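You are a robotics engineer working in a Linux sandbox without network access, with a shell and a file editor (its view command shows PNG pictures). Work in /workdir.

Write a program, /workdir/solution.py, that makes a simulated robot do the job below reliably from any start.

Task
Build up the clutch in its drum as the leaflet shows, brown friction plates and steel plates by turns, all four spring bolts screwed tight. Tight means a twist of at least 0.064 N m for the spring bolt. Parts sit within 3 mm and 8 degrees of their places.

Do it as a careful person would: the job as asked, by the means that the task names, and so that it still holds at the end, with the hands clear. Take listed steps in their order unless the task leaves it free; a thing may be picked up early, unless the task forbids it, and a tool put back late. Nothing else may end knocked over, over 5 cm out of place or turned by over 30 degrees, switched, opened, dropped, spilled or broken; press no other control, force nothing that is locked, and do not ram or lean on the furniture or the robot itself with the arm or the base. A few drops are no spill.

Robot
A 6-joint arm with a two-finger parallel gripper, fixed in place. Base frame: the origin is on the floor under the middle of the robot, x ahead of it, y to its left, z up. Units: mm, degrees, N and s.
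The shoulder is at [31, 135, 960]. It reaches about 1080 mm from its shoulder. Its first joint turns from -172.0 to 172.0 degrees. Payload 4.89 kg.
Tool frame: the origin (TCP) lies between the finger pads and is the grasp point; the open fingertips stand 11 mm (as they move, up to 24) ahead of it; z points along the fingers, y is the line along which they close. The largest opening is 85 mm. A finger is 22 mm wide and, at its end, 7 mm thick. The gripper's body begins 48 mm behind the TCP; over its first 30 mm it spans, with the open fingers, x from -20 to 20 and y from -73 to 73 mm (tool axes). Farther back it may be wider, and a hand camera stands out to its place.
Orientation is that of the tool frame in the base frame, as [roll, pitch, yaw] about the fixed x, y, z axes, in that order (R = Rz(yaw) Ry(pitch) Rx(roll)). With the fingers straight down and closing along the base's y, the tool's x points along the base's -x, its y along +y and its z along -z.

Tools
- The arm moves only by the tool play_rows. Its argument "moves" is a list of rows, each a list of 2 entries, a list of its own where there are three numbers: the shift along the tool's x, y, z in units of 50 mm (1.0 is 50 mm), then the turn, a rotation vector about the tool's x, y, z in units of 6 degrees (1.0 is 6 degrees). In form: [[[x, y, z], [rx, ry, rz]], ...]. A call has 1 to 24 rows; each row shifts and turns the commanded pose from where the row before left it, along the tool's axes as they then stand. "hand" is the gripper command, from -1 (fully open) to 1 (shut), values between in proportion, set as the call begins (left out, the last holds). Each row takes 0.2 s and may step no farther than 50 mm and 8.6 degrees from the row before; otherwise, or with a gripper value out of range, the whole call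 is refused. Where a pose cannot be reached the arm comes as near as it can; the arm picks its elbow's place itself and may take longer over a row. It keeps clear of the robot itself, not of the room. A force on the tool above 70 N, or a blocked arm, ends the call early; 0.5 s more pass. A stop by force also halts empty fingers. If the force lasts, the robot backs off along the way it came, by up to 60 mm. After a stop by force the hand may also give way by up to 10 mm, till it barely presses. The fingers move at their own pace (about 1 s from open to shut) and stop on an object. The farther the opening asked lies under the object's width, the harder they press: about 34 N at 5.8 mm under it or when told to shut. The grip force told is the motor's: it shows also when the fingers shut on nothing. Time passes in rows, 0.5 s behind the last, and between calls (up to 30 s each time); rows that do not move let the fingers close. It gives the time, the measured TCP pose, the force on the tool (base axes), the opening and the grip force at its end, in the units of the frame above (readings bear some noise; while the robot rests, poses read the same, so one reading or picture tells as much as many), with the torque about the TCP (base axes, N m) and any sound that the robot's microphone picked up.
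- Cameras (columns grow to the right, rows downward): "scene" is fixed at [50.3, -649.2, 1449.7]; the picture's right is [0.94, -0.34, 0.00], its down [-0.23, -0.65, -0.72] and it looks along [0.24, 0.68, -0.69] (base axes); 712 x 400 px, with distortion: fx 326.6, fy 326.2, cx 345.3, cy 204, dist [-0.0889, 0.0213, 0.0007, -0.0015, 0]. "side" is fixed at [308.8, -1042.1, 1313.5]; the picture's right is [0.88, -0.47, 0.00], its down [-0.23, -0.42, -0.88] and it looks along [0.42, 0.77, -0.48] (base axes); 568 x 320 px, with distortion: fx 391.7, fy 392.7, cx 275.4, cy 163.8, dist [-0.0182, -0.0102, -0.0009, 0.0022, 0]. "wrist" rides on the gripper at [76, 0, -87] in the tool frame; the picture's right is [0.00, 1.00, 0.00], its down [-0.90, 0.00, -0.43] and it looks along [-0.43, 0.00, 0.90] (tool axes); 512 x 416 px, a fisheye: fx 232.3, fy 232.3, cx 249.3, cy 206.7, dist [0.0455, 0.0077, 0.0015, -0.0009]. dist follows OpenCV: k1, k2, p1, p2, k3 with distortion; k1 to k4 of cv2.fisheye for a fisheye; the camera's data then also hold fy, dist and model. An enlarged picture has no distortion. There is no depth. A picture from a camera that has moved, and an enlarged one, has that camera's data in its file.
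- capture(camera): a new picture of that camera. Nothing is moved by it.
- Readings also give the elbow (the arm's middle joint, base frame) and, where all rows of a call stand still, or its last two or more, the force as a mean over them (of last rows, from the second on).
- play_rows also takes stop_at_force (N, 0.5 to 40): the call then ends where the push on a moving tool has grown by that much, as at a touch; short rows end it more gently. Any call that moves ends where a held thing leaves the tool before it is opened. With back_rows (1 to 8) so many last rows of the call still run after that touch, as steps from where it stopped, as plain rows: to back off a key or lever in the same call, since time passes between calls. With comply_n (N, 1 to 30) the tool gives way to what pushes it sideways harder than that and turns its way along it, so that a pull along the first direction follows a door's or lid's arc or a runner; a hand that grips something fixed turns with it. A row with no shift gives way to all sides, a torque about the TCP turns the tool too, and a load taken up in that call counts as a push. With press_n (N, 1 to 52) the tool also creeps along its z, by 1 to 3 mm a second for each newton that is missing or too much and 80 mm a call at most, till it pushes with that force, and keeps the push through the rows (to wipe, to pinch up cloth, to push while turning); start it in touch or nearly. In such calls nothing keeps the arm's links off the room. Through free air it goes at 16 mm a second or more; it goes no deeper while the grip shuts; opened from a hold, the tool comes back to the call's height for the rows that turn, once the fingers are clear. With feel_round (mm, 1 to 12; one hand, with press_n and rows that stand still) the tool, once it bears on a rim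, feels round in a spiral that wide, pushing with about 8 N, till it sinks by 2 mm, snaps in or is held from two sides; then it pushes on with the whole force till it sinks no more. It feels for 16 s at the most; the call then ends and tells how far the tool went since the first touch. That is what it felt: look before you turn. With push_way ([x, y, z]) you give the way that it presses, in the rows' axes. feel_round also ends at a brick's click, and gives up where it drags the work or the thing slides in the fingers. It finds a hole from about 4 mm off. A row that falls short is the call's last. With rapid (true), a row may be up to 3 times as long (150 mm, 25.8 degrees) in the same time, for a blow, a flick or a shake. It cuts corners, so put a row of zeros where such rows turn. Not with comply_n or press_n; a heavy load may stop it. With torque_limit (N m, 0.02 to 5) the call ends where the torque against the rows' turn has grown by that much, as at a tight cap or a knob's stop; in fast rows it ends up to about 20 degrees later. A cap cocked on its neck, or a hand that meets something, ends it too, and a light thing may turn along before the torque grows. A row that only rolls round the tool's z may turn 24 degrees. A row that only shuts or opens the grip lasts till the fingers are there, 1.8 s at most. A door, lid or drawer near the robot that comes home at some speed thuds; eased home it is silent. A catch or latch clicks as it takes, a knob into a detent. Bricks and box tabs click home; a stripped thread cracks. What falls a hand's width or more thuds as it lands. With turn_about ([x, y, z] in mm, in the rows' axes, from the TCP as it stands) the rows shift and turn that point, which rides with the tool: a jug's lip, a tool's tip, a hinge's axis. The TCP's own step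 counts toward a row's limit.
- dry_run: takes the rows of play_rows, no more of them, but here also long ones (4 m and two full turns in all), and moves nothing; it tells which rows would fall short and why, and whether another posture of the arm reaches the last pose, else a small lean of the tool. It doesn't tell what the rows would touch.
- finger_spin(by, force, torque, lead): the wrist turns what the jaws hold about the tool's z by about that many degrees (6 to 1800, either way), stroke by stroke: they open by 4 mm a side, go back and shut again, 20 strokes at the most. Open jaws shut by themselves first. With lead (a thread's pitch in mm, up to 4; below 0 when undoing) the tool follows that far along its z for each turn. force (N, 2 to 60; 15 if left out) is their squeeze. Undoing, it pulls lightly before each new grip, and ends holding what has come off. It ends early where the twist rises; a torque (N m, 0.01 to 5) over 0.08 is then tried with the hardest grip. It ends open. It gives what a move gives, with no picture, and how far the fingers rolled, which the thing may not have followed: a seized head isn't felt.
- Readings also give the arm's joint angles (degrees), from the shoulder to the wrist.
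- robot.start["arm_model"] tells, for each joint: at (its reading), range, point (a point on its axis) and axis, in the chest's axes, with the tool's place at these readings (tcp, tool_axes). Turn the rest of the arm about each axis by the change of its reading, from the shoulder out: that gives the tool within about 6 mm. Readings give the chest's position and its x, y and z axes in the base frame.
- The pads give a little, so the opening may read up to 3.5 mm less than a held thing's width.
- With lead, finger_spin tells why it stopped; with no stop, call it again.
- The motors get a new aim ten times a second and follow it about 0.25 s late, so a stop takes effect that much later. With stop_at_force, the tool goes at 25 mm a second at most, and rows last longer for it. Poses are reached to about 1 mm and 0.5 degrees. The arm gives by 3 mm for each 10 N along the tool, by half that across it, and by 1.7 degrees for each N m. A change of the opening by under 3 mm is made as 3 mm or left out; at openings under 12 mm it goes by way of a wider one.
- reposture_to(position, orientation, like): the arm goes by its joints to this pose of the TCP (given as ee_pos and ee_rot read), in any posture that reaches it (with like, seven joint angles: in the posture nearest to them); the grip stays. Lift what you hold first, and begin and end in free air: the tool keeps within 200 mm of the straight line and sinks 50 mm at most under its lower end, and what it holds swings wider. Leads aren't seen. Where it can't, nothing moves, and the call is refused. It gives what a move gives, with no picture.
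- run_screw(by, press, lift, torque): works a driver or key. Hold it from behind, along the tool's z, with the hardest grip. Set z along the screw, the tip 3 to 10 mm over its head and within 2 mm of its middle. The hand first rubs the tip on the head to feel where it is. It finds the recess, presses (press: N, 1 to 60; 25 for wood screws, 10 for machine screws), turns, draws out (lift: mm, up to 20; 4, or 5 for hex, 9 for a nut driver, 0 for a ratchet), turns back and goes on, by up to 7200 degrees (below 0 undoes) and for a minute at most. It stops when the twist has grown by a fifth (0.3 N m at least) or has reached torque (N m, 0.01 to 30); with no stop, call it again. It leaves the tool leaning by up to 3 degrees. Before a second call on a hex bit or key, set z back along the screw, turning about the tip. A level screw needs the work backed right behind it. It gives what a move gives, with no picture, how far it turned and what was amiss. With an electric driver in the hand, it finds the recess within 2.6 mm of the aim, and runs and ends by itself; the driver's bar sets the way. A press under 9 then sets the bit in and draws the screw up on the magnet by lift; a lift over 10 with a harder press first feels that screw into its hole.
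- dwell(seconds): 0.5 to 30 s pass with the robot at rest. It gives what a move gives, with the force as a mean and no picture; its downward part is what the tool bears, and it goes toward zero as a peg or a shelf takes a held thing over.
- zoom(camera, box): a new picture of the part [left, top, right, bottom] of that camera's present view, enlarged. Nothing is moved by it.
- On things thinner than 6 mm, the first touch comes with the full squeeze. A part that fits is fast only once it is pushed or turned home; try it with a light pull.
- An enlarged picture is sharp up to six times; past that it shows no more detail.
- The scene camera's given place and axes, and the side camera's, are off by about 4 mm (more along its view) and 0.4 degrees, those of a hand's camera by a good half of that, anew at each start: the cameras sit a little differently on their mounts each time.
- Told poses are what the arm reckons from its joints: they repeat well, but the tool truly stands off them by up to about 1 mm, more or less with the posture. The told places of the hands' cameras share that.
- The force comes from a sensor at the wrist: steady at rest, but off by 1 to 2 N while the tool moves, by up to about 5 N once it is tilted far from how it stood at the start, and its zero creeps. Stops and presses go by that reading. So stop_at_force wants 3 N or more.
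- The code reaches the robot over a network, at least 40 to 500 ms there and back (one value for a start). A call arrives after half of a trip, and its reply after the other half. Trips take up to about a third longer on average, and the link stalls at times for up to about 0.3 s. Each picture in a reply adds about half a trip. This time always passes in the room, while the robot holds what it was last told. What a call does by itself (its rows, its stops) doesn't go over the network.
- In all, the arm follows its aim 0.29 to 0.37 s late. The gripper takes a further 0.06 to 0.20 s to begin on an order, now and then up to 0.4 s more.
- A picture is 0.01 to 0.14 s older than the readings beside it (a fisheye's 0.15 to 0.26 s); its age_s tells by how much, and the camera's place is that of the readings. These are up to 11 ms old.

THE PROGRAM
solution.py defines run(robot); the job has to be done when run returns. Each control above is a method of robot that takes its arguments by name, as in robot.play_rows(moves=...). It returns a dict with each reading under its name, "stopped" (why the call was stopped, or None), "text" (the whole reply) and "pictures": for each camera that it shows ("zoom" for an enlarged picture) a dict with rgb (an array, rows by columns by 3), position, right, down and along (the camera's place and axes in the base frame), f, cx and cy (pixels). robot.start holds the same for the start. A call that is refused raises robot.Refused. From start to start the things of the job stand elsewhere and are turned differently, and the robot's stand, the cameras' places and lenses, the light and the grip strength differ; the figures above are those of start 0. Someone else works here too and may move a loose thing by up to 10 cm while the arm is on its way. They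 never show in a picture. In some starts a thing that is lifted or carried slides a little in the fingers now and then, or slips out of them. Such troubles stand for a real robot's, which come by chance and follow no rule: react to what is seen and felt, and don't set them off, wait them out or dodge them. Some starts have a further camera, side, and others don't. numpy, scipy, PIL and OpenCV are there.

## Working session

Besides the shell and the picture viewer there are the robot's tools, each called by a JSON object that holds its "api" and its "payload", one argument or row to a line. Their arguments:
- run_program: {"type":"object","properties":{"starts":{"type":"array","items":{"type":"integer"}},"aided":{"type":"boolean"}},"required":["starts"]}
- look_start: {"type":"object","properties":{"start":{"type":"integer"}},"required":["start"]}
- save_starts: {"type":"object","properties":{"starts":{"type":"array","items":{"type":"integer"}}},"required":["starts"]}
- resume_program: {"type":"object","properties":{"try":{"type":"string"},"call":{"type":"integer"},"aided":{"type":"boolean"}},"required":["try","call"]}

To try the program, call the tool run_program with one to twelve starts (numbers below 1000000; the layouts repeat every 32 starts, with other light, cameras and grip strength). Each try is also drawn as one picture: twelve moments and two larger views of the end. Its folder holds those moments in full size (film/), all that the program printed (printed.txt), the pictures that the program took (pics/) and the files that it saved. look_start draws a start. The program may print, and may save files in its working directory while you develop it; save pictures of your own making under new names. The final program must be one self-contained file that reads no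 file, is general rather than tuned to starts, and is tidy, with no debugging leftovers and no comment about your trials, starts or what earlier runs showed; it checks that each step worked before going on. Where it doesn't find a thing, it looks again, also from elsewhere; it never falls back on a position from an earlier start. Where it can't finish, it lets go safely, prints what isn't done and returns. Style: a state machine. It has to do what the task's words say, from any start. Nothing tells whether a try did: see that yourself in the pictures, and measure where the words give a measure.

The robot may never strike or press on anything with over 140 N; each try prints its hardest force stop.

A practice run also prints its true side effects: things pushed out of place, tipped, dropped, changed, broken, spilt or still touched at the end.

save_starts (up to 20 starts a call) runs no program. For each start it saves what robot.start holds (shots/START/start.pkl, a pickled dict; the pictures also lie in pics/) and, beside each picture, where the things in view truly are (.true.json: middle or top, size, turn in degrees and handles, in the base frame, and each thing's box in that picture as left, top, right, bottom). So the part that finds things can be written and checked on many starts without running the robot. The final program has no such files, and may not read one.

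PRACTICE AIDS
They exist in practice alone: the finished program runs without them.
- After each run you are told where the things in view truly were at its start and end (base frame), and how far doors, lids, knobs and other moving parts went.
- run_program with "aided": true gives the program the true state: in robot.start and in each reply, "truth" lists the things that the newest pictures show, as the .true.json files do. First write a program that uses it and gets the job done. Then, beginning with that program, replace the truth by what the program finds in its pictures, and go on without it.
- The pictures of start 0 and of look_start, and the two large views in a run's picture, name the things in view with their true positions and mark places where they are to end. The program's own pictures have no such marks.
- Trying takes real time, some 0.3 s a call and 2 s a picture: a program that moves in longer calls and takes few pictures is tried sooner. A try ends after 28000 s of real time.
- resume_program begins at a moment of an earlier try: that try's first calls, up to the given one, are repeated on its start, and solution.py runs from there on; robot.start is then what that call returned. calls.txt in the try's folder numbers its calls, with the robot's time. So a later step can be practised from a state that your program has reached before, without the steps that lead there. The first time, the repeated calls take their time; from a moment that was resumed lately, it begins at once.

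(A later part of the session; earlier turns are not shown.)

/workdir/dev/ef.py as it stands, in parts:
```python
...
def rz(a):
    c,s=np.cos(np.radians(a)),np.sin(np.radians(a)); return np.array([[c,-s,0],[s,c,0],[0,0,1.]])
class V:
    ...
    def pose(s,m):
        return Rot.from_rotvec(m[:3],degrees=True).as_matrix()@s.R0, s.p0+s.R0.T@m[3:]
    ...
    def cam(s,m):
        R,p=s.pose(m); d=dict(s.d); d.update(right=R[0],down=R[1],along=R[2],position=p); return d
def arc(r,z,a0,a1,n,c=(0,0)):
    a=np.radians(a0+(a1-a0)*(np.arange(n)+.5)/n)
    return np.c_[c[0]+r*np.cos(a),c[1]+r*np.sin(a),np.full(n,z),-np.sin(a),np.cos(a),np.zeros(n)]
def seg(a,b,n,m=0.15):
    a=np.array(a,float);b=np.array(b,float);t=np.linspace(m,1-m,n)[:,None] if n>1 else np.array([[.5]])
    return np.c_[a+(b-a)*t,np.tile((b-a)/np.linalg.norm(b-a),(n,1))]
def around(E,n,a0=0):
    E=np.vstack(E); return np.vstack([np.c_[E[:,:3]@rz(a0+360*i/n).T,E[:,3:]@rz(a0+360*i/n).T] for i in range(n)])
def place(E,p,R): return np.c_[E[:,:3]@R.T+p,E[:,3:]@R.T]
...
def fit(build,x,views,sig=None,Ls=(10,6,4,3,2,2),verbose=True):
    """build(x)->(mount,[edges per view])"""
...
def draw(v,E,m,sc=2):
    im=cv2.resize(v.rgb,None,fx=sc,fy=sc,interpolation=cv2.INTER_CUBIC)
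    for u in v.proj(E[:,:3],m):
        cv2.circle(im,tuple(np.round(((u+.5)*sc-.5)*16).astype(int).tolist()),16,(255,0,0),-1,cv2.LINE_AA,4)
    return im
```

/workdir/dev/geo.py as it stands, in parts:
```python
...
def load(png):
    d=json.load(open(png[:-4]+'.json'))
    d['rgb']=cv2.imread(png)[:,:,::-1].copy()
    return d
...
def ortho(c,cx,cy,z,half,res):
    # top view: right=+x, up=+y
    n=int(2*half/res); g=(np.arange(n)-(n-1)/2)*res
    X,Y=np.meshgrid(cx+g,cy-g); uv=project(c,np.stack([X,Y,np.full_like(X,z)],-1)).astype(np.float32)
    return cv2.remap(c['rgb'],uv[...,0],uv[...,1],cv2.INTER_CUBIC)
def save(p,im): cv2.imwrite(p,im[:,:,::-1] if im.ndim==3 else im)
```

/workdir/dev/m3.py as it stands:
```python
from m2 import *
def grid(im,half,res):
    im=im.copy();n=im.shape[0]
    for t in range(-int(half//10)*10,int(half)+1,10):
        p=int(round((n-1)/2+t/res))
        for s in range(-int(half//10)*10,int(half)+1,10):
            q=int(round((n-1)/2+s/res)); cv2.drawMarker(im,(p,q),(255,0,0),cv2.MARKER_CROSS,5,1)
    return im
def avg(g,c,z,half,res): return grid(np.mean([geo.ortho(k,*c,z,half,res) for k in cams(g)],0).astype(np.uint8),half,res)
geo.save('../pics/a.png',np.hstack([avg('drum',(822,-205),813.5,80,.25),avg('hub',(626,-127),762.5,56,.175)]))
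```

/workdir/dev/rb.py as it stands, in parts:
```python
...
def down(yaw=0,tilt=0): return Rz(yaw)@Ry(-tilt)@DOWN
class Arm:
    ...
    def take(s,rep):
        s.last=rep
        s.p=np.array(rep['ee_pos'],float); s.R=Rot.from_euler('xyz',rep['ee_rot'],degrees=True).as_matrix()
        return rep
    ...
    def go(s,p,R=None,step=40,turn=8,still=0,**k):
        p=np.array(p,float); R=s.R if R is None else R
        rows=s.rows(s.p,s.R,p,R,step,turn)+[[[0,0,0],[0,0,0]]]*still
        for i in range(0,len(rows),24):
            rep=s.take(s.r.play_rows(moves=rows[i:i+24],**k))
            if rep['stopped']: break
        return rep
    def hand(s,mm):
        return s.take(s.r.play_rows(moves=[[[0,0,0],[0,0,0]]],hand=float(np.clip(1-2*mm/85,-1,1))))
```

View /workdir/pics/a.png

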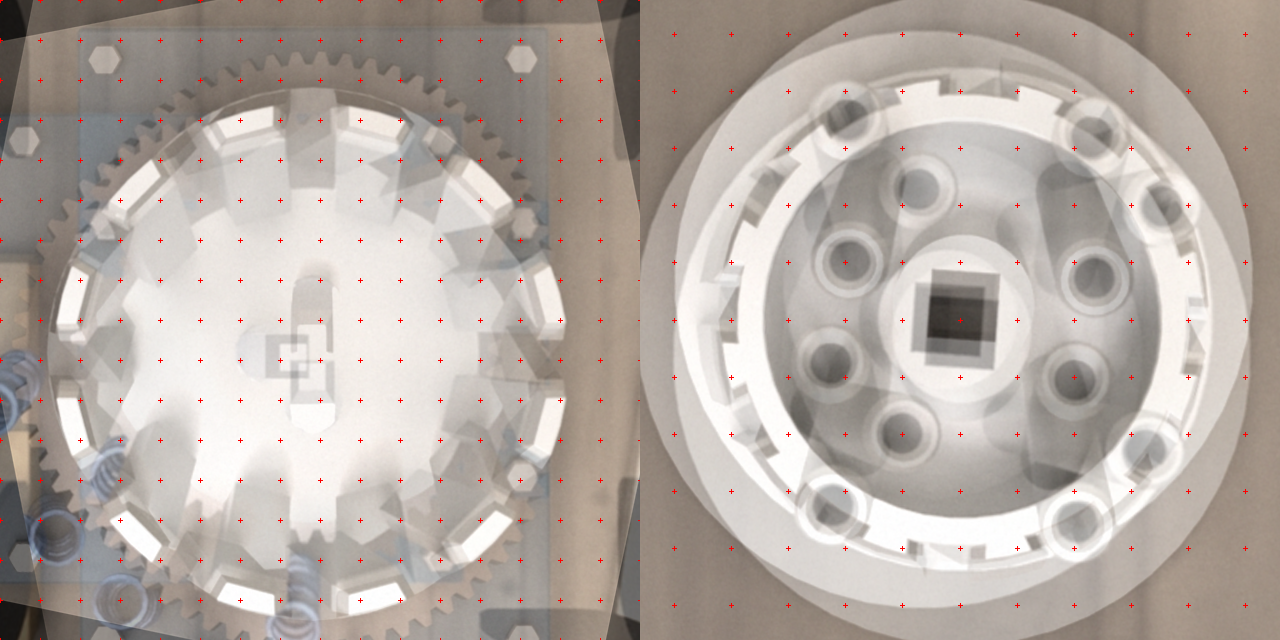

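```bash
cd /workdir/dev && cat > m4.py <<'EOF'
from ef import *
import pickle
from scipy.spatial import ConvexHull
np.set_printoptions(precision=2,suppress=True,linewidth=150)
o=pickle.load(open('../runs/005_start0/out.pkl','rb')); m0=np.load('m0.npy')
def visible(E,eye,solids):
    P=E[:,:3]; ok=np.ones(len(P),bool); D=eye-P; D/=np.linalg.norm(D,axis=1,keepdims=True)
    for S in solids:
        eq=ConvexHull(S).equations; a=P@eq[:,:3].T+eq[:,3]+0.25; b=D@eq[:,:3].T
        t=-a/np.where(np.abs(b)<1e-9,1e-9,b)
        ok&=~(np.maximum(np.where(b<0,t,-1e9).max(1),0)<np.where(b>=0,t,1e9).min(1))
    return ok
def quad(r1,w1,r2,w2,z): return np.array([[r1,-w1,z],[r2,-w2,z],[r2,w2,z],[r1,w1,z]],float)
def loop(Q,n=3): return [seg(Q[i],Q[(i+1)%len(Q)],n,.25) for i in range(len(Q))]
def cyl(r,z0,z1,c=(0,0)): return np.vstack([arc(r,z,0,360,24,c)[:,:3] for z in(z0,z1)])
def run(g,model,x0,sig,names,Ls=(8,6,4,3,3,2,2)):
    vs=[V(o[g+'_'+y]) for y in('-90','0','90','t')]
    x=np.array(x0,float)
    for rep in range(2):
        E,S=model(x[4:]); R=rz(x[3]); E=place(E,x[:3],R); S=[s@R.T+x[:3] for s in S]
        vis=[visible(E,v.pose(m0)[1],S) for v in vs]
        def build(x):
            E=place(model(x[4:])[0],x[:3],rz(x[3])); return m0,[E[k] for k in vis]
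        x=fit(build,x,vs,sig,Ls)
    print(dict(zip(('x y z yaw '+names).split(),x.round(2).tolist())))
    m,Es=build(x); return np.hstack([draw(vs[1],Es[1],m,1.5),draw(vs[3],Es[3],m,1.5)])
def drum(p):
    r1,w1,r2,w2,r3,w3,r4,w4,zc,zf,s1,s2,zs,zs2,rc,zcol=p
    T=quad(r1,w1,r2,w2,0);C=quad(r3,w3,r4,w4,zc);B=quad(r3,w3,r4,w4,zf)
    E=loop(T)+[seg(C[i],C[(i+1)%4],2,.3) for i in(0,2,3)]+[seg(C[i],B[i],4) for i in range(4)]+[seg(B[i],B[(i+1)%4],2,.3) for i in(0,2,3)]
    S=[np.vstack([T,C,B])@rz(15+30*i).T for i in range(12)]
    t=quad(-s1,s1,s1,s1,zs);c=quad(-s2,s2,s2,s2,zs2);b=quad(-s2,s2,s2,s2,zcol)
    S.append(np.vstack([t,c,b]))
    return np.vstack([around(E,12,15)]+loop(t)+loop(c)+[seg(c[i],b[i],4) for i in range(4)]+[arc(rc,zcol,0,360,16)]),S
a=run('drum',drum,[820,-215,813.5,0, 59,6.5,63,7,55,8,62,10,-5,-32.5,2.7,5,-11.5,-16,7.5,-31],[3]*4+[2]*16,'r1 w1 r2 w2 r3 w3 r4 w4 zc zf s1 s2 zs zs2 rc zcol')
def hub(p):
    rf,zf,ri,ro,zw,r1,w1,r2,w2,w3,zc,rp,ap,zp,ra,rb,rbo,zb,sq,zfl=p
    E=[arc(rf,zf,0,360,60),arc(ri,zw,0,360,48),arc(rbo,zb,0,360,24),arc(rbo,zfl,0,360,24)]+loop(quad(-sq,sq,sq,sq,zb),4)
    T=quad(ro,w1,r1,w1,zw);C=quad(ro-.5,w3,r2,w2,zc);B=quad(ro-.5,w3,r2,w2,zf)
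    E.append(around([seg(T[i],T[i+1],2,.3) for i in range(3)]+[seg(C[i],C[i+1],2,.3) for i in range(3)]+[seg(C[i],B[i],3) for i in range(4)]+[arc(ro,zw,10,20,2)],12,15))
    S=[np.vstack([T,C,B])@rz(15+30*i).T for i in range(12)]+[cyl(rbo,zfl,zb)]
    S+=[np.vstack([arc(r,z,15*i-7.5,15*i+22.5,2)[:,:3] for r in(ri,ro) for z in(zf,zw)]) for i in range(24)]
    for i in range(4):
        c=rp*rz(ap+90*i)[:2,0]; E+=[arc(ra,zp,0,360,12,c),arc(rb,zp-1.5,0,360,12,c)]; S.append(cyl(ra,zf,zp-2,c))
    return np.vstack(E),S
b=run('hub',hub,[626.3,-127,740,-4, 55,4,34.8,39.3,22.5,42,4.5,43.5,7,6,19,27,45,50.5,5.7,3,12,16,6,4],[3,3,.01,3]+[2]*20,'rf zf ri ro zw r1 w1 r2 w2 w3 zc rp ap zp ra rb rbo zb sq zfl')
geo.save('../pics/a.png',np.vstack([a,b]))
EOF
python3 m4.py
```

```text
n 1667 inl 0.92 med 0.29
n 1668 inl 0.92 med 0.28
{'x': 819.86, 'y': -215.07, 'z': 813.19, 'yaw': 0.06, 'r1': 59.17, 'w1': 5.99, 'r2': 64.25, 'w2': 7.55, 'r3': 57.25, 'w3': 8.56, 'r4': 63.44, 'w4': 10.29, 'zc': -2.99, 'zf': -33.12, 's1': 3.57, 's2': 5.99, 'zs': -11.17, 'zs2': -14.77, 'rc': 7.19, 'zcol': -32.79}
n 1661 inl 0.79 med 0.35
n 1670 inl 0.8 med 0.35
{'x': 626.31, 'y': -126.94, 'z': 740.0, 'yaw': -4.0, 'rf': 55.17, 'zf': 3.83, 'ri': 34.67, 'ro': 39.36, 'zw': 22.79, 'r1': 42.07, 'w1': 3.7, 'r2': 42.94, 'w2': 7.41, 'w3': 6.23, 'zc': 19.89, 'rp': 26.06, 'ap': 45.0, 'zp': 51.43, 'ra': 4.97, 'rb': 3.06, 'rbo': 12.55, 'zb': 15.91, 'sq': 6.25, 'zfl': 3.98}
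```

View /workdir/pics/a.png

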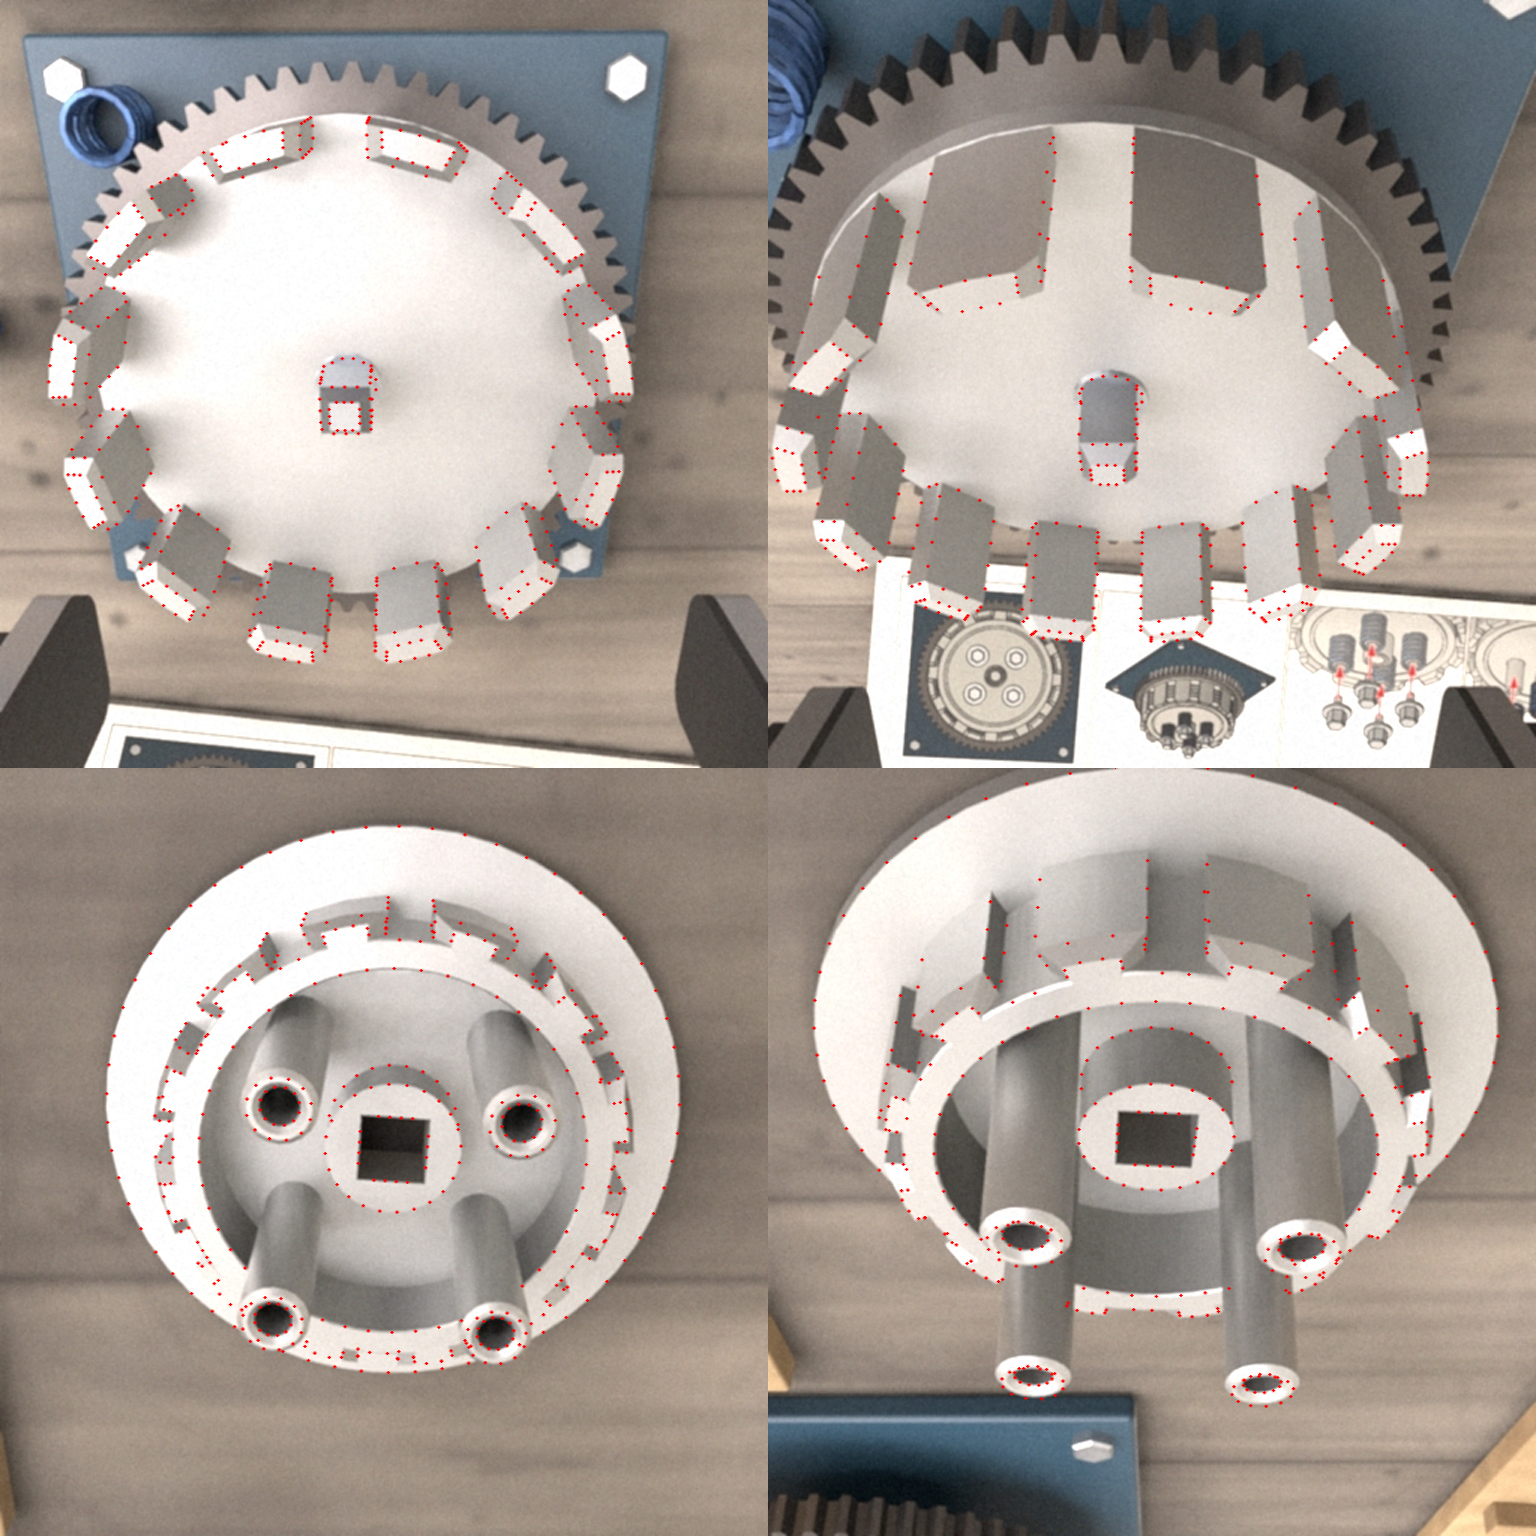

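```bash
cd /workdir && cat > solution.py <<'EOF'
import sys; sys.path.insert(0,'/workdir/dev')
from rb import *
import geo, pickle, time
np.set_printoptions(precision=2,suppress=True)
Z=[[0,0,0],[0,0,0]]
def run(robot):
    a=Arm(robot)
    def show(t,r=None):
        r=a.last
        print(t,r['time_s'],r['ee_pos'],r['ee_rot'],'F',r['ft_force'],r.get('mean force'),'op',r['opening'],r['grasp_force'],r['stopped'])
    def tip(w): return 11+np.sqrt(57.5**2-(w/2-5.7)**2)-44
    P=np.array([669.7,55.7,800])
    a.go(P,down(2)); show('go')
    for i in range(3): a.take(robot.play_rows(moves=[Z])); show('zero')
    a.take(robot.dwell(seconds=1)); show('dwell')
    for i in range(3): a.go(P,down(2)); show('again')
    for i in range(2):
        a.take(robot.play_rows(moves=[[[1,0,0],[0,0,0]]])); show('+50')
        a.take(robot.play_rows(moves=[[[-1,0,0],[0,0,0]]])); show('-50')
    for w in (60,10,0):
        a.hand(w); show('hand')
        a.go([669.7,55.7,749+tip(w)+8],down(2)); show('pre')
        a.go([669.7,55.7,749+tip(w)-5],down(2),step=2,stop_at_force=4); show('touch %.1f'%tip(w)); print(a.last['text'][:300]) if w==60 else 0
        a.take(robot.dwell(seconds=.5)); show('dwell')
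        a.go(P,down(2))
    a.go(P,down(92))
    a.hand(66); show('hand')
    a.go([669.7,55.7,754.5+tip(73)],down(92),still=1); show('in')
    a.hand(85); show('spread')
    robot.capture(camera='wrist')
    a.go([669.7,55.7,820],down(92),step=15,still=1); show('lift')
    robot.capture(camera='wrist')
    robot.zoom(camera='wrist',box=[90,90,410,380])
    robot.zoom(camera='side',box=[160,50,280,160])
    a.go([569.7,55.7,850],down(0),still=1); show('moved')
    robot.zoom(camera='wrist',box=[90,90,410,380])
    robot.zoom(camera='scene',box=[330,70,470,190])
EOF
```

```text
(no output)
```

{"api": "run_program", "payload": {
  "starts": [0]
}}

```text
start 0: the program ran to its end; ended at 51 s after 39 calls; force stops 0; side effects: none; picture: runs/006_start0/film.png
truly, at the start (base frame, mm): bronze thrust washer middle [610.0, -236.0, 758.0], turned -90.0 degrees; clutch hub middle [626.0, -127.0, 765.0], turned -94.0 degrees; brown friction plate middle [692.0, 204.0, 759.0], turned -98.0 degrees; steel plate middle [826.0, -452.0, 758.0], turned -85.0 degrees; brown friction plate middle [669.0, 56.0, 759.0], turned -88.0 degrees; steel plate middle [821.0, -602.0, 758.0], turned -71.0 degrees; brown friction plate middle [850.0, 180.0, 759.0], turned -78.0 degrees; steel plate middle [661.0, -597.0, 758.0], turned -57.0 degrees; brown friction plate middle [828.0, 32.0, 759.0], turned -68.0 degrees; pressure plate middle [792.0, -446.0, 769.0], turned 18.0 degrees; blue clutch spring middle [719.0, -252.0, 760.0], turned 173.0 degrees; blue clutch spring middle [759.0, -274.0, 759.0], turned 72.0 degrees; blue clutch spring middle [813.0, -329.0, 751.0], turned 178.0 degrees; blue clutch spring middle [655.0, -326.0, 760.0], turned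 -90.0 degrees; spring bolt middle [655.0, -236.0, 765.0], turned -90.0 degrees; spring bolt middle [655.0, -281.0, 765.0], turned -90.0 degrees
truly, at the end (base frame, mm): bronze thrust washer middle [610.0, -236.0, 758.0], turned -90.0 degrees; clutch hub middle [626.0, -127.0, 765.0], turned -94.0 degrees; brown friction plate middle [692.0, 204.0, 759.0], turned -98.0 degrees; steel plate middle [826.0, -452.0, 758.0], turned -85.0 degrees; brown friction plate middle [673.0, 56.0, 759.0], turned -89.0 degrees; steel plate middle [821.0, -602.0, 758.0], turned -71.0 degrees; brown friction plate middle [850.0, 180.0, 759.0], turned -78.0 degrees; steel plate middle [661.0, -597.0, 758.0], turned -57.0 degrees; brown friction plate middle [828.0, 32.0, 759.0], turned -68.0 degrees; pressure plate middle [792.0, -446.0, 769.0], turned 18.0 degrees; blue clutch spring middle [719.0, -252.0, 760.0], turned 173.0 degrees; blue clutch spring middle [759.0, -274.0, 759.0], turned 72.0 degrees; blue clutch spring middle [813.0, -329.0, 751.0], turned 178.0 degrees; blue clutch spring middle [655.0, -326.0, 760.0], turned -90.0 degrees; spring bolt middle [655.0, -236.0, 765.0], turned -90.0 degrees; spring bolt middle [655.0, -281.0, 765.0], turned -90.0 degrees
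178.1] F [0.5, -0.2, 0.9] None op 85.2 0.0 None
hand 16.2 [669.6, 55.8, 799.6] [179.8, 0.0, -178.1] F [0.0, -0.3, 0.8] [0.23, -0.22, 1.0] op 60.5 0.0 None
pre 17.2 [669.5, 55.7, 776.1] [179.8, -0.1, -178.1] F [-0.3, -0.3, 1.5] None op 60.5 0.1 None
touch 19.1 19.4 [670.2, 55.8, 768.3] [180.0, 0.0, -178.1] F [-0.2, -0.2, 1.2] None op 60.5 0.0 stopped in row 7: the force on the tool changed by as much as was asked; the commanded pose now lies on the row's line, as far along as the tool got
time_s: 19.4
ee_pos: [670.2, 55.8, 768.3]
ee_rot: [180.0, 0.0, -178.1]
ft_force: [-0.2, -0.2, 1.2]
ft_torque: [0.04, -0.01, 0.0]
opening: 60.5
grasp_force: 0.0
joint angles: [-7.4, 34.9, 0.0, 104.6, 139.6, 90.0, -9.3]
elbow: [302.1, -24.0, 1308.1]
joints allow a turn about the tool's z of: [180.0, -
dwell 20.5 [670.2, 55.8, 768.3] [180.0, 0.0, -178.1] F [0.3, -0.2, 0.8] [0.11, -0.16, 0.95] op 60.5 0.2 None
hand 23.1 [669.2, 55.8, 799.6] [180.0, 0.0, -178.1] F [0.0, 0.1, 0.4] [0.03, 0.07, 0.33] op 10.4 0.0 None
pre 24.1 [669.8, 55.7, 781.9] [180.0, 0.0, -178.1] F [1.0, -1.2, 1.4] None op 10.4 0.0 None
touch 24.5 26.2 [670.2, 55.4, 773.8] [180.0, 0.0, -178.1] F [0.1, 0.0, 1.5] None op 10.4 0.0 stopped in row 7: the force on the tool changed by as much as was asked; the commanded pose now lies on the row's line, as far along as the tool got
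dwell 27.4 [670.3, 55.4, 773.8] [180.0, 0.0, -178.1] F [0.1, 0.0, 1.2] [0.34, -0.07, 1.11] op 10.4 0.0 None
hand 29.8 [668.9, 56.0, 800.0] [-180.0, 0.1, -177.6] F [0.2, -0.3, 0.6] [0.33, -0.17, 0.4] op 0.0 24.8 None
pre 30.8 [669.8, 55.5, 780.8] [180.0, 0.1, -178.1] F [0.3, -0.2, 1.8] None op 0.0 25.0 None
touch 24.2 32.9 [669.7, 55.8, 773.2] [180.0, 0.1, -178.1] F [0.1, -1.1, 0.7] None op 0.0 24.6 stopped in row 7: the force on the tool changed by as much as was asked; the commanded pose now lies on the row's line, as far along as the tool got
dwell 34.1 [669.7, 55.8, 773.2] [180.0, 0.1, -178.1] F [-0.3, -0.8, 0.6] [-0.02, -0.92, 0.72] op 0.0 24.9 None
hand 40.2 [670.3, 55.9, 800.3] [179.5, -0.3, -87.8] F [0.0, -0.4, 1.1] [0.01, -0.41, 1.09] op 66.4 0.1 None
in 42.1 [670.6, 55.5, 775.3] [180.0, 0.1, -88.1] F [0.2, 1.5, 13.7] None op 63.6 4.3 None
spread 43.9 [670.1, 55.0, 773.1] [179.9, 0.3, -88.2] F [0.7, -0.4, 1.1] [0.15, -0.47, 2.16] op 85.2 0.1 None
lift 45.9 [668.9, 56.3, 816.6] [-179.9, -0.3, -87.7] F [-0.1, -0.3, -0.2] None op 85.2 0.1 None
moved 50.1 [570.3, 55.6, 849.9] [180.0, 0.1, 180.0] F [1.0, 0.4, 0.2] None op 85.2 0.1 None
```

```bash
cd /workdir; head -14 runs/006_start0/printed.txt; ls runs/006_start0/pics; cat > dev/tile.py <<'EOF'
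import sys,cv2,numpy as np
def tile(files,out='/workdir/pics/a.png',h=400,cols=4):
    ims=[cv2.imread(f) if isinstance(f,str) else f[:,:,::-1] for f in files]
    ims=[cv2.resize(i,(int(i.shape[1]*h/i.shape[0]),h),interpolation=cv2.INTER_AREA) for i in ims]
    rows=[np.hstack(ims[i:i+cols]) for i in range(0,len(ims),cols)]
    W=max(r.shape[1] for r in rows)
    cv2.imwrite(out,np.vstack([np.pad(r,((0,0),(0,W-r.shape[1]),(0,0))) for r in rows]))
if __name__=='__main__':
    tile(sys.argv[3:],h=int(sys.argv[1]),cols=int(sys.argv[2]))
EOF
python3 dev/tile.py 400 3 $(ls runs/006_start0/pics/*.png | grep -v 000_)
```

```text
go 2.9 [670.0, 55.7, 799.6] [-179.8, -0.1, -178.1] F [-0.1, 0.3, 1.1] None op 85.2 0.1 None
zero 3.9 [669.9, 56.0, 800.0] [-179.7, 0.1, -178.1] F [0.2, 0.4, 1.3] [0.16, 0.31, 1.23] op 85.2 0.0 None
zero 4.9 [669.9, 56.0, 800.0] [-179.7, 0.1, -178.1] F [0.3, 0.4, 1.1] [0.17, 0.29, 1.24] op 85.2 0.1 None
zero 5.9 [669.9, 56.0, 800.0] [-179.7, 0.1, -178.1] F [0.2, 0.1, 1.4] [0.17, 0.28, 1.26] op 85.2 0.1 None
dwell 7.6 [669.9, 56.0, 800.0] [-179.7, 0.1, -178.1] F [0.2, 0.3, 1.3] [0.18, 0.31, 1.25] op 85.2 0.0 None
again 8.6 [669.5, 54.8, 800.2] [179.6, -0.2, -178.1] F [0.2, -0.5, 1.0] None op 85.2 0.0 None
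again 9.6 [669.7, 55.9, 800.2] [-179.7, 0.1, -177.6] F [-1.0, -0.4, 0.1] None op 85.2 0.1 None
again 10.6 [669.7, 55.8, 800.3] [179.8, 0.3, -178.1] F [-0.4, -0.2, 0.5] None op 85.2 0.0 None
+50 11.6 [619.8, 54.0, 799.5] [179.8, 0.4, -178.2] F [0.5, 0.0, 1.0] None op 85.2 0.1 None
-50 12.6 [669.8, 55.8, 799.1] [179.8, -0.1, -178.1] F [0.2, -0.3, 0.9] None op 85.2 0.0 None
+50 13.7 [619.4, 54.2, 799.6] [179.8, 0.2, -178.1] F [0.0, -1.2, 0.7] None op 85.2 0.0 None
-50 14.7 [669.7, 56.0, 799.6] [179.9, -0.2, -178.1] F [0.5, -0.2, 0.9] None op 85.2 0.0 None
hand 16.2 [669.6, 55.8, 799.6] [179.8, 0.0, -178.1] F [0.0, -0.3, 0.8] [0.23, -0.22, 1.0] op 60.5 0.0 None
pre 17.2 [669.5, 55.7, 776.1] [179.8, -0.1, -178.1] F [-0.3, -0.3, 1.5] None op 60.5 0.1 None
000_scene.json
000_scene.png
000_side.json
000_side.png
000_wrist.json
000_wrist.png
039_wrist.json
039_wrist.png
042_wrist.json
042_wrist.png
043_zoom.json
043_zoom.png
044_zoom.json
044_zoom.png
046_zoom.json
046_zoom.png
047_zoom.json
047_zoom.png
```

View /workdir/pics/a.png

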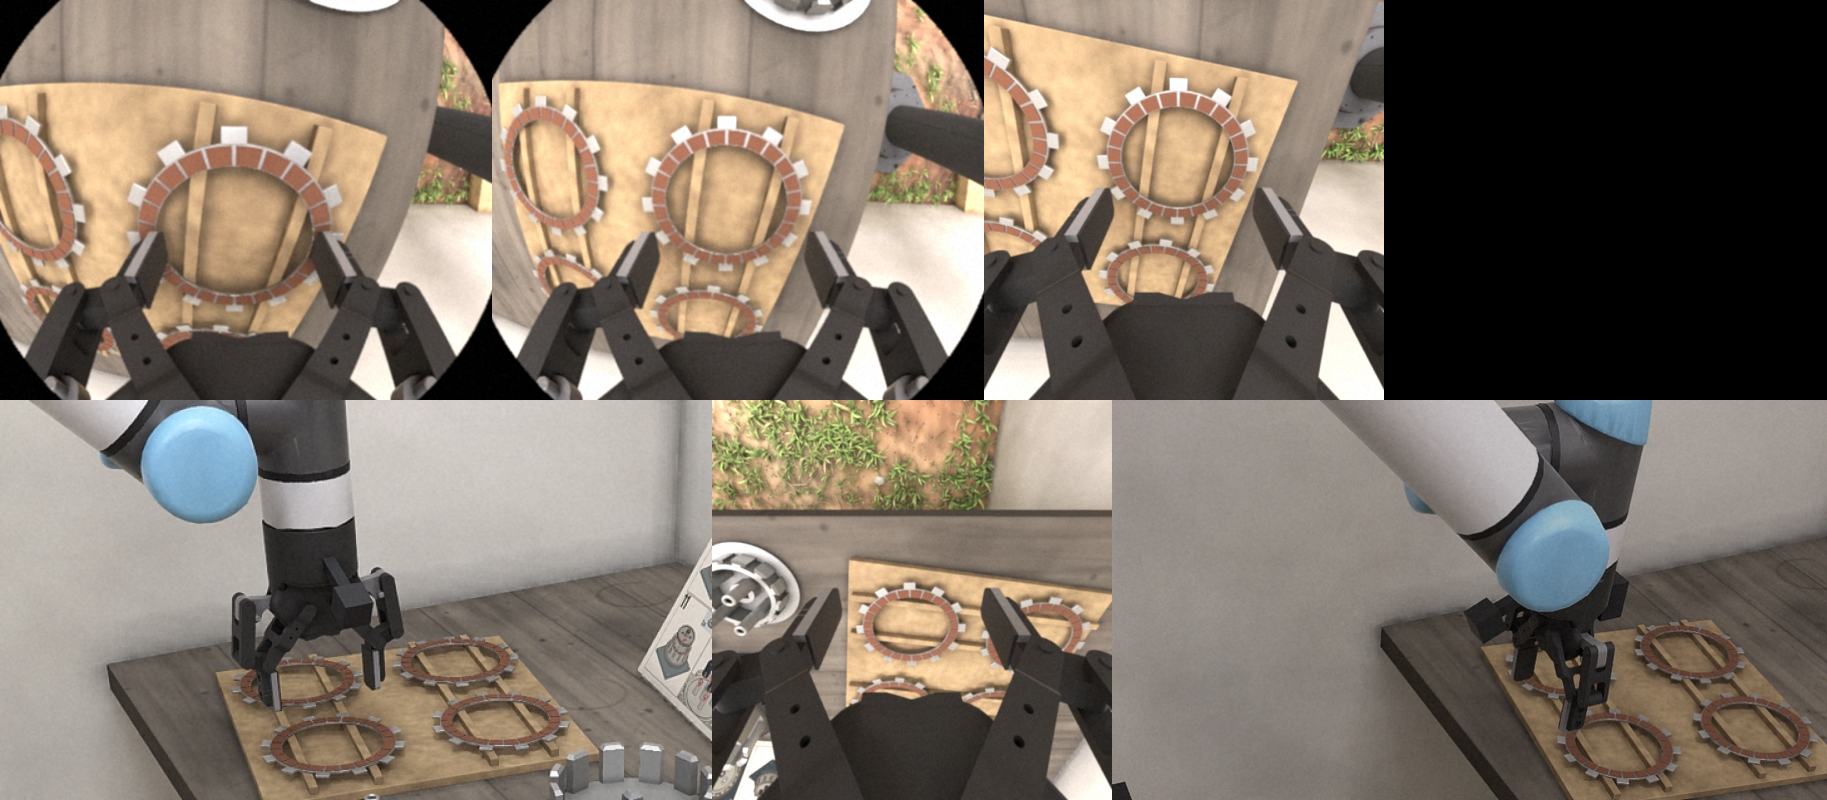

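```bash
cd /workdir && cat > dev/rb.py <<'EOF'
import numpy as np
from scipy.spatial.transform import Rotation as Rot
np.set_printoptions(precision=2,suppress=True,linewidth=150)
def Rz(d): return Rot.from_euler('z',d,degrees=True).as_matrix()
def Ry(d): return Rot.from_euler('y',d,degrees=True).as_matrix()
def Rx(d): return Rot.from_euler('x',d,degrees=True).as_matrix()
DOWN=np.diag([-1.,1,-1]); Z=[[0,0,0],[0,0,0]]
def down(yaw=0,tilt=0): return Rz(yaw)@Ry(-tilt)@DOWN
def tip(w): return 11+np.sqrt(57.5**2-(w/2-5.7)**2)-44
class Arm:
    def __init__(s,robot):
        s.r=robot; s.take(robot.start); s.sync()
    def take(s,rep):
        s.last=rep
        s.p=np.array(rep['ee_pos'],float); s.R=Rot.from_euler('xyz',rep['ee_rot'],degrees=True).as_matrix()
        return rep
    def sync(s): s.cp=s.p.copy(); s.cR=s.R.copy()
    def rows(s,p0,R0,p,R,step=40,turn=8):
        rv=Rot.from_matrix(R0.T@R).as_rotvec(degrees=True)
        n=max(1,int(np.ceil(np.linalg.norm(p-p0)/step)),int(np.ceil(np.linalg.norm(rv)/turn)))
        out=[];Rc=R0
        for i in range(n):
            out.append([(Rc.T@(p-p0)/n/50).tolist(),(rv/n/6).tolist()])
            Rc=Rc@Rot.from_rotvec(rv/n,degrees=True).as_matrix()
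        return out
    def go(s,p,R=None,step=40,turn=8,still=0,**k):
        p=np.array(p,float); R=s.cR if R is None else R
        rows=s.rows(s.cp,s.cR,p,R,step,turn)+[Z]*still
        p0=s.cp; s.cp=p; s.cR=R
        for i in range(0,len(rows),24):
            rep=s.take(s.r.play_rows(moves=rows[i:i+24],**k))
            if rep['stopped']:
                d=(p-p0)/max(np.linalg.norm(p-p0),1e-9); s.cp=p0+d*((s.p-p0)@d); break
        return rep
    def hand(s,mm):
        return s.take(s.r.play_rows(moves=[Z],hand=float(np.clip(1-2*mm/85,-1,1))))
    def show(s,t):
        r=s.last
        print(t.ljust(8),r['time_s'],s.p,'err',s.p-s.cp,Rot.from_matrix(s.R@s.cR.T).as_rotvec(degrees=True),'F',r.get('mean force') or r['ft_force'],'T',r['ft_torque'],'op',r['opening'],r['grasp_force'],(r['stopped'] or '')[:70], [k for k in r if 'sound' in k or 'hear' in k])
EOF
cat > solution.py <<'EOF'
import sys; sys.path.insert(0,'/workdir/dev')
from rb import *
import geo, pickle, time
def run(robot):
    a=Arm(robot); show=a.show
    P=np.array([669.7,55.7,800])
    a.go(P,down(2),still=3); show('go')
    for d in ([30,0,0],[-30,0,0],[0,30,0],[0,-30,0],[0,0,30],[0,0,-10]):
        a.go(P+d); a.go(P,still=3); show(str(d))
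    for i in range(4): a.go(P+[0.3*i,0,0],still=3); show('small')
    for i in range(4): a.go(P+[0,0.3*i,0],still=3); show('small')
    a.go(P,down(2))
    a.hand(66); show('hand')
    a.go([669.7,55.7,754.5+tip(73)],down(2),still=1); show('in')
    a.hand(85); show('spread')
    robot.capture(camera='wrist')
    a.go([669.7,55.7,820],down(2),step=15,still=1); show('lift')
    robot.zoom(camera='wrist',box=[90,90,410,380])
    robot.zoom(camera='side',box=[160,50,280,160])
    a.go([569.7,55.7,850],down(0),still=1); show('moved')
    robot.zoom(camera='wrist',box=[90,90,410,380])
    robot.zoom(camera='scene',box=[330,70,470,190])
EOF
```

```text
(no output)
```

{"api": "run_program", "payload": {
  "starts": [0]
}}

```text
start 0: the program ran to its end; ended at 42 s after 32 calls; force stops 0; side effects: lined plate is still touched; picture: runs/007_start0/film.png
truly, at the start (base frame, mm): bronze thrust washer middle [610.0, -236.0, 758.0], turned -90.0 degrees; clutch hub middle [626.0, -127.0, 765.0], turned -94.0 degrees; brown friction plate middle [692.0, 204.0, 759.0], turned -98.0 degrees; steel plate middle [826.0, -452.0, 758.0], turned -85.0 degrees; brown friction plate middle [669.0, 56.0, 759.0], turned -88.0 degrees; steel plate middle [821.0, -602.0, 758.0], turned -71.0 degrees; brown friction plate middle [850.0, 180.0, 759.0], turned -78.0 degrees; steel plate middle [661.0, -597.0, 758.0], turned -57.0 degrees; brown friction plate middle [828.0, 32.0, 759.0], turned -68.0 degrees; pressure plate middle [792.0, -446.0, 769.0], turned 18.0 degrees; blue clutch spring middle [719.0, -252.0, 760.0], turned 173.0 degrees; blue clutch spring middle [759.0, -274.0, 759.0], turned 72.0 degrees; blue clutch spring middle [813.0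, -329.0, 751.0], turned 178.0 degrees; blue clutch spring middle [655.0, -326.0, 760.0], turned -90.0 degrees; spring bolt middle [655.0, -236.0, 765.0], turned -90.0 degrees; spring bolt middle [655.0, -281.0, 765.0], turned -90.0 degrees
truly, at the end (base frame, mm): bronze thrust washer middle [610.0, -236.0, 758.0], turned -90.0 degrees; clutch hub middle [626.0, -127.0, 765.0], turned -94.0 degrees; brown friction plate middle [692.0, 204.0, 759.0], turned -98.0 degrees; steel plate middle [826.0, -452.0, 758.0], turned -85.0 degrees; brown friction plate middle [569.0, 56.0, 842.0], turned -91.0 degrees; steel plate middle [821.0, -602.0, 758.0], turned -71.0 degrees; brown friction plate middle [850.0, 180.0, 759.0], turned -78.0 degrees; steel plate middle [661.0, -597.0, 758.0], turned -57.0 degrees; brown friction plate middle [828.0, 32.0, 759.0], turned -68.0 degrees; pressure plate middle [792.0, -446.0, 769.0], turned 18.0 degrees; blue clutch spring middle [719.0, -252.0, 760.0], turned 173.0 degrees; blue clutch spring middle [759.0, -274.0, 759.0], turned 72.0 degrees; blue clutch spring middle [813.0, -329.0, 751.0], turned 178.0 degrees; blue clutch spring middle [655.0, -326.0, 760.0], turned -90.0 degrees; spring bolt middle [655.0, -236.0, 765.0], turned -90.0 degrees; spring bolt middle [655.0, -281.0, 765.0], turned -90.0 degrees
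2  55.7 799.9] err [ 0.5  0.  -0.1] [-0.3  -0.11 -0.1 ] F [-0.44, -0.97, 0.93] T [0.14, -0.01, 0.02] op 85.2 0.1  []
[-30, 0, 0] 8.7 [669.4  55.9 800.1] err [-0.3  0.2  0.1] [-0.3  -0.11 -0.1 ] F [-0.19, 0.08, 0.51] T [-0.06, -0.12, 0.01] op 85.2 0.1  []
[0, 30, 0] 11.3 [669.6  55.3 800.3] err [-0.1 -0.4  0.3] [-0.1 -0.1 -0.1] F [0.28, -0.66, 0.55] T [0.04, 0.08, 0.01] op 85.2 0.0  []
[0, -30, 0] 13.9 [669.4  55.1 800.2] err [-0.3 -0.6  0.2] [-0.1 -0.1 -0.1] F [-0.54, 0.01, 0.44] T [0.08, -0.14, 0.0] op 85.2 0.1  []
[0, 0, 30] 16.5 [669.9  55.4 800.7] err [ 0.2 -0.3  0.7] [-0.1 -0.1 -0.1] F [0.27, -0.6, 0.62] T [0.1, 0.01, 0.02] op 85.2 0.1  []
[0, 0, -10] 19.1 [669.6  55.3 800.5] err [-0.1 -0.4  0.5] [-0.1 -0.1 -0.1] F [-0.41, -0.39, 0.37] T [0.09, -0.07, -0.01] op 85.2 0.1  []
small    20.6 [669.6  55.3 800.5] err [-0.1 -0.4  0.5] [-0.1 -0.1 -0.1] F [-0.37, -0.39, 0.3] T [0.09, -0.04, -0.01] op 85.2 0.0  []
small    22.2 [669.5  55.3 800.5] err [-0.5 -0.4  0.5] [-0.1 -0.1 -0.1] F [-0.35, -0.34, 0.3] T [0.06, -0.03, -0.01] op 85.2 0.1  []
small    23.8 [670.5  55.2 800.6] err [ 0.2 -0.5  0.6] [-0.1 -0.1 -0.1] F [-0.44, -0.8, 0.3] T [0.13, -0.07, 0.0] op 85.2 0.0  []
small    25.4 [670.5  55.2 800.6] err [-0.1 -0.5  0.6] [-0.1 -0.1 -0.1] F [-0.4, -0.86, 0.33] T [0.14, -0.03, 0.0] op 85.2 0.1  []
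small    27.0 [669.6  55.6 800.4] err [-0.1 -0.1  0.4] [-0.1 -0.1 -0.1] F [-0.01, -0.6, 0.47] T [0.07, -0.02, 0.01] op 85.2 0.0  []
small    28.6 [669.6  55.6 800.4] err [-0.1 -0.4  0.4] [-0.1 -0.1 -0.1] F [0.03, -0.61, 0.54] T [0.09, 0.0, 0.01] op 85.2 0.1  []
small    30.2 [669.9  56.3 800.6] err [ 0.2 -0.   0.6] [-0.1 -0.1 -0.1] F [0.3, -0.35, 1.33] T [0.05, 0.05, 0.01] op 85.2 0.0  []
small    31.8 [669.9  56.3 800.6] err [ 0.2 -0.3  0.6] [-0.1 -0.1 -0.1] F [0.3, -0.37, 1.39] T [0.06, 0.04, 0.01] op 85.2 0.0  []
hand     34.2 [669.5  55.4 800.4] err [-0.2 -0.3  0.4] [-0.1 -0.1 -0.1] F [0.16, -0.73, 1.01] T [0.14, 0.02, 0.0] op 66.4 0.1  []
in       35.4 [670.1  55.4 771.7] err [ 0.4  -0.3   1.64] [ 0.11 -0.2  -0.1 ] F [-0.1, -1.4, 2.7] T [0.25, -0.03, 0.03] op 66.4 0.9  []
spread   36.8 [670.   55.2 770.3] err [ 0.3  -0.5   0.24] [ 0.11 -0.2  -0.1 ] F [0.3, -0.64, 0.99] T [0.05, 0.04, 0.02] op 86.5 0.0  []
lift     38.8 [669.3  55.6 820.1] err [-0.4 -0.1  0.1] [ 0.11 -0.2  -0.1 ] F [0.5, 0.0, 0.1] T [0.02, 0.06, -0.01] op 86.5 0.0  []
moved    40.9 [569.3  55.2 849.9] err [-0.4 -0.5 -0.1] [-0.1  0.1 -0.1] F [0.4, -0.8, 0.3] T [0.13, 0.04, 0.02] op 86.5 0.0  []
```

```bash
cd /workdir; R=$(ls -d runs/* | tail -1); head -5 $R/printed.txt; python3 dev/tile.py 360 3 $(ls $R/pics/*.png | grep -v 000_)
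```

```text
go       3.5 [669.9  55.9 800. ] err [0.2 0.2 0. ] [-0.3  -0.11 -0.1 ] F [0.57, -0.15, 0.85] T [-0.03, 0.04, 0.0] op 85.2 0.0  []
[30, 0, 0] 6.1 [670.2  55.7 799.9] err [ 0.5  0.  -0.1] [-0.3  -0.11 -0.1 ] F [-0.44, -0.97, 0.93] T [0.14, -0.01, 0.02] op 85.2 0.1  []
[-30, 0, 0] 8.7 [669.4  55.9 800.1] err [-0.3  0.2  0.1] [-0.3  -0.11 -0.1 ] F [-0.19, 0.08, 0.51] T [-0.06, -0.12, 0.01] op 85.2 0.1  []
[0, 30, 0] 11.3 [669.6  55.3 800.3] err [-0.1 -0.4  0.3] [-0.1 -0.1 -0.1] F [0.28, -0.66, 0.55] T [0.04, 0.08, 0.01] op 85.2 0.0  []
[0, -30, 0] 13.9 [669.4  55.1 800.2] err [-0.3 -0.6  0.2] [-0.1 -0.1 -0.1] F [-0.54, 0.01, 0.44] T [0.08, -0.14, 0.0] op 85.2 0.1  []
```

View /workdir/pics/a.png

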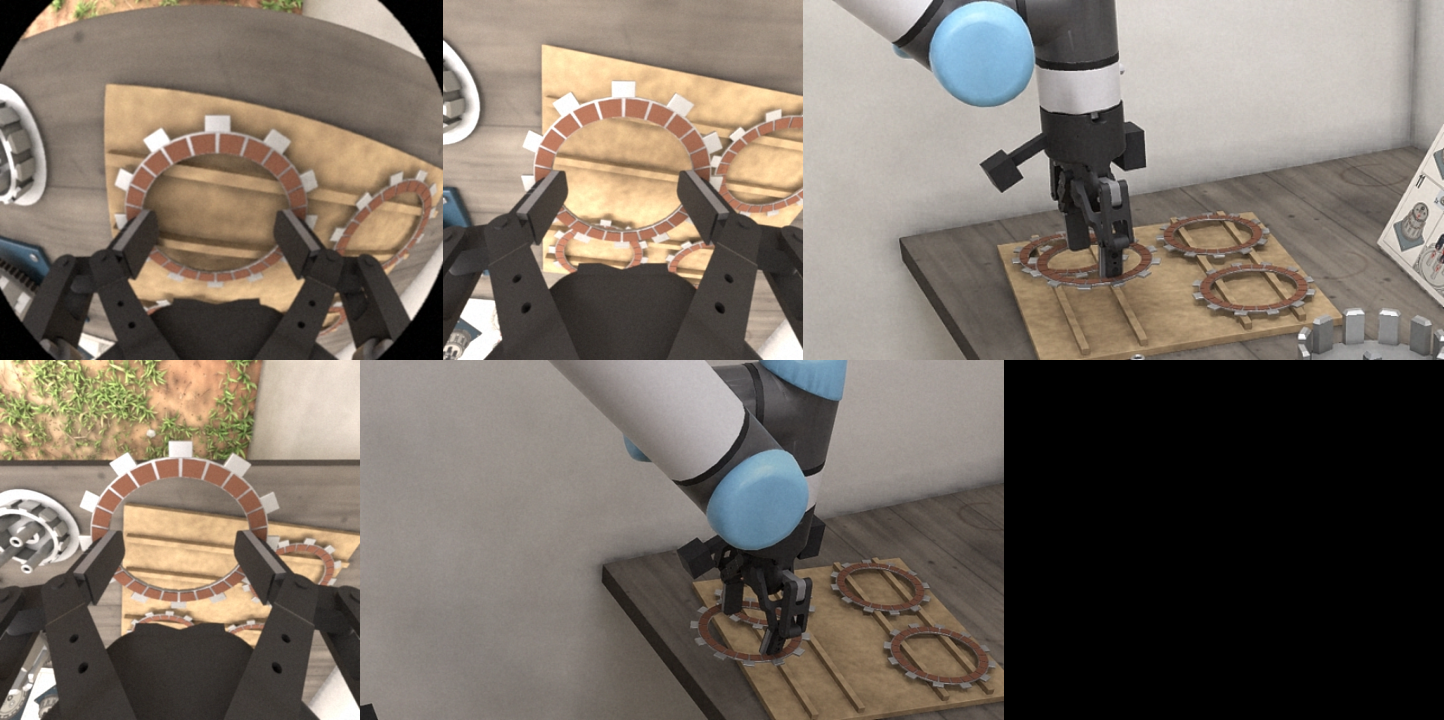

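```bash
cd /workdir/dev && cat > m5.py <<'EOF'
from ef import *
import pickle
np.set_printoptions(precision=2,suppress=True,linewidth=150)
o=pickle.load(open('../runs/005_start0/out.pkl','rb')); m0=np.load('m0.npy')
def run(g,model,x0,sig,names,Ls=(8,6,4,3,3,2,2),keys=('-90','0','90')):
    vs=[V(o[g+'_'+y]) for y in keys]
    def build(x):
        E=place(model(x[4:]),x[:3],rz(x[3])); return m0,[E]*len(vs)
    x=fit(build,x0,vs,sig,Ls)
    print(dict(zip(('x y z yaw '+names).split(),x.round(2).tolist())))
    return draw(vs[1],build(x)[1][1],m0,1)
def press(p):
    ro,rh,rp,zk,k1,k2,g1,g2=p
    return np.vstack([arc(ro,0,0,360,60),arc(k1,zk,0,360,20),arc(k2,zk,0,360,12),arc(g1,0,0,360,40),arc(g2,0,0,360,40)]+[arc(rh,0,0,360,16,rp*rz(45+90*i)[:2,0]) for i in range(4)])
a=run('press',press,[792,-446,763,18,55,6.5,26,17,7.5,4,49,46],[2]*12,'ro rh rp zk k1 k2 g1 g2')
run('kit',lambda p:np.vstack([arc(p[0],0,0,360,40),arc(p[1],0,0,360,30)]),[610,-236,759,0,19,9],[2]*6,'ro ri')
def bolt(p):
    rf,zh,af=p
    return np.vstack([arc(rf,0,0,360,30),around([seg((af,-af*.577,zh),(af,af*.577,zh),3,.25)],6)])
run('kit',bolt,[655,-281,767,30,10.5,9.5,6.5],[2]*7,'rf zh af')
run('kit',bolt,[655,-236,767,30,10.5,9.5,6.5],[2]*7,'rf zh af')
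def blk(p): return np.vstack([around([seg((p[0],-p[0],0),(p[0],p[0],0),4,.25)],4),arc(p[1],0,0,360,16)])
run('kit',blk,[610,-326,765,0,9,3.3],[2]*6,'h r')
from m3 import grid
o4=pickle.load(open('../runs/004_start0/out.pkl','rb'))
def og(k,c,z,half,res): return grid(geo.ortho(V(k).cam(m0),*c,z,half,res),half,res)
geo.save('../pics/a.png',np.hstack([og(o4['kit'],(650,-280),749,80,.3125),og(o4['drum'],(820,-215),748,100,200/512),og(o4['steel'],(661,-597),757,80,.3125)]))
EOF
python3 m5.py
```

```text
n 642 inl 0.93 med 0.24
{'x': 791.35, 'y': -446.22, 'z': 763.25, 'yaw': 17.56, 'ro': 55.12, 'rh': 6.47, 'rp': 26.04, 'zk': 17.12, 'k1': 8.5, 'k2': 4.93, 'g1': 49.11, 'g2': 45.7}
n 207 inl 0.78 med 0.37
{'x': 609.52, 'y': -236.0, 'z': 759.23, 'yaw': 0.0, 'ro': 18.88, 'ri': 8.94}
n 130 inl 0.78 med 0.39
{'x': 654.75, 'y': -280.76, 'z': 767.38, 'yaw': 29.93, 'rf': 10.47, 'zh': 9.2, 'af': 6.08}
n 133 inl 0.74 med 0.31
{'x': 654.79, 'y': -235.97, 'z': 767.73, 'yaw': 29.96, 'rf': 10.49, 'zh': 9.15, 'af': 6.05}
n 96 inl 0.82 med 0.18
{'x': 609.87, 'y': -325.88, 'z': 765.63, 'yaw': 0.1, 'h': 8.59, 'r': 3.26}
```

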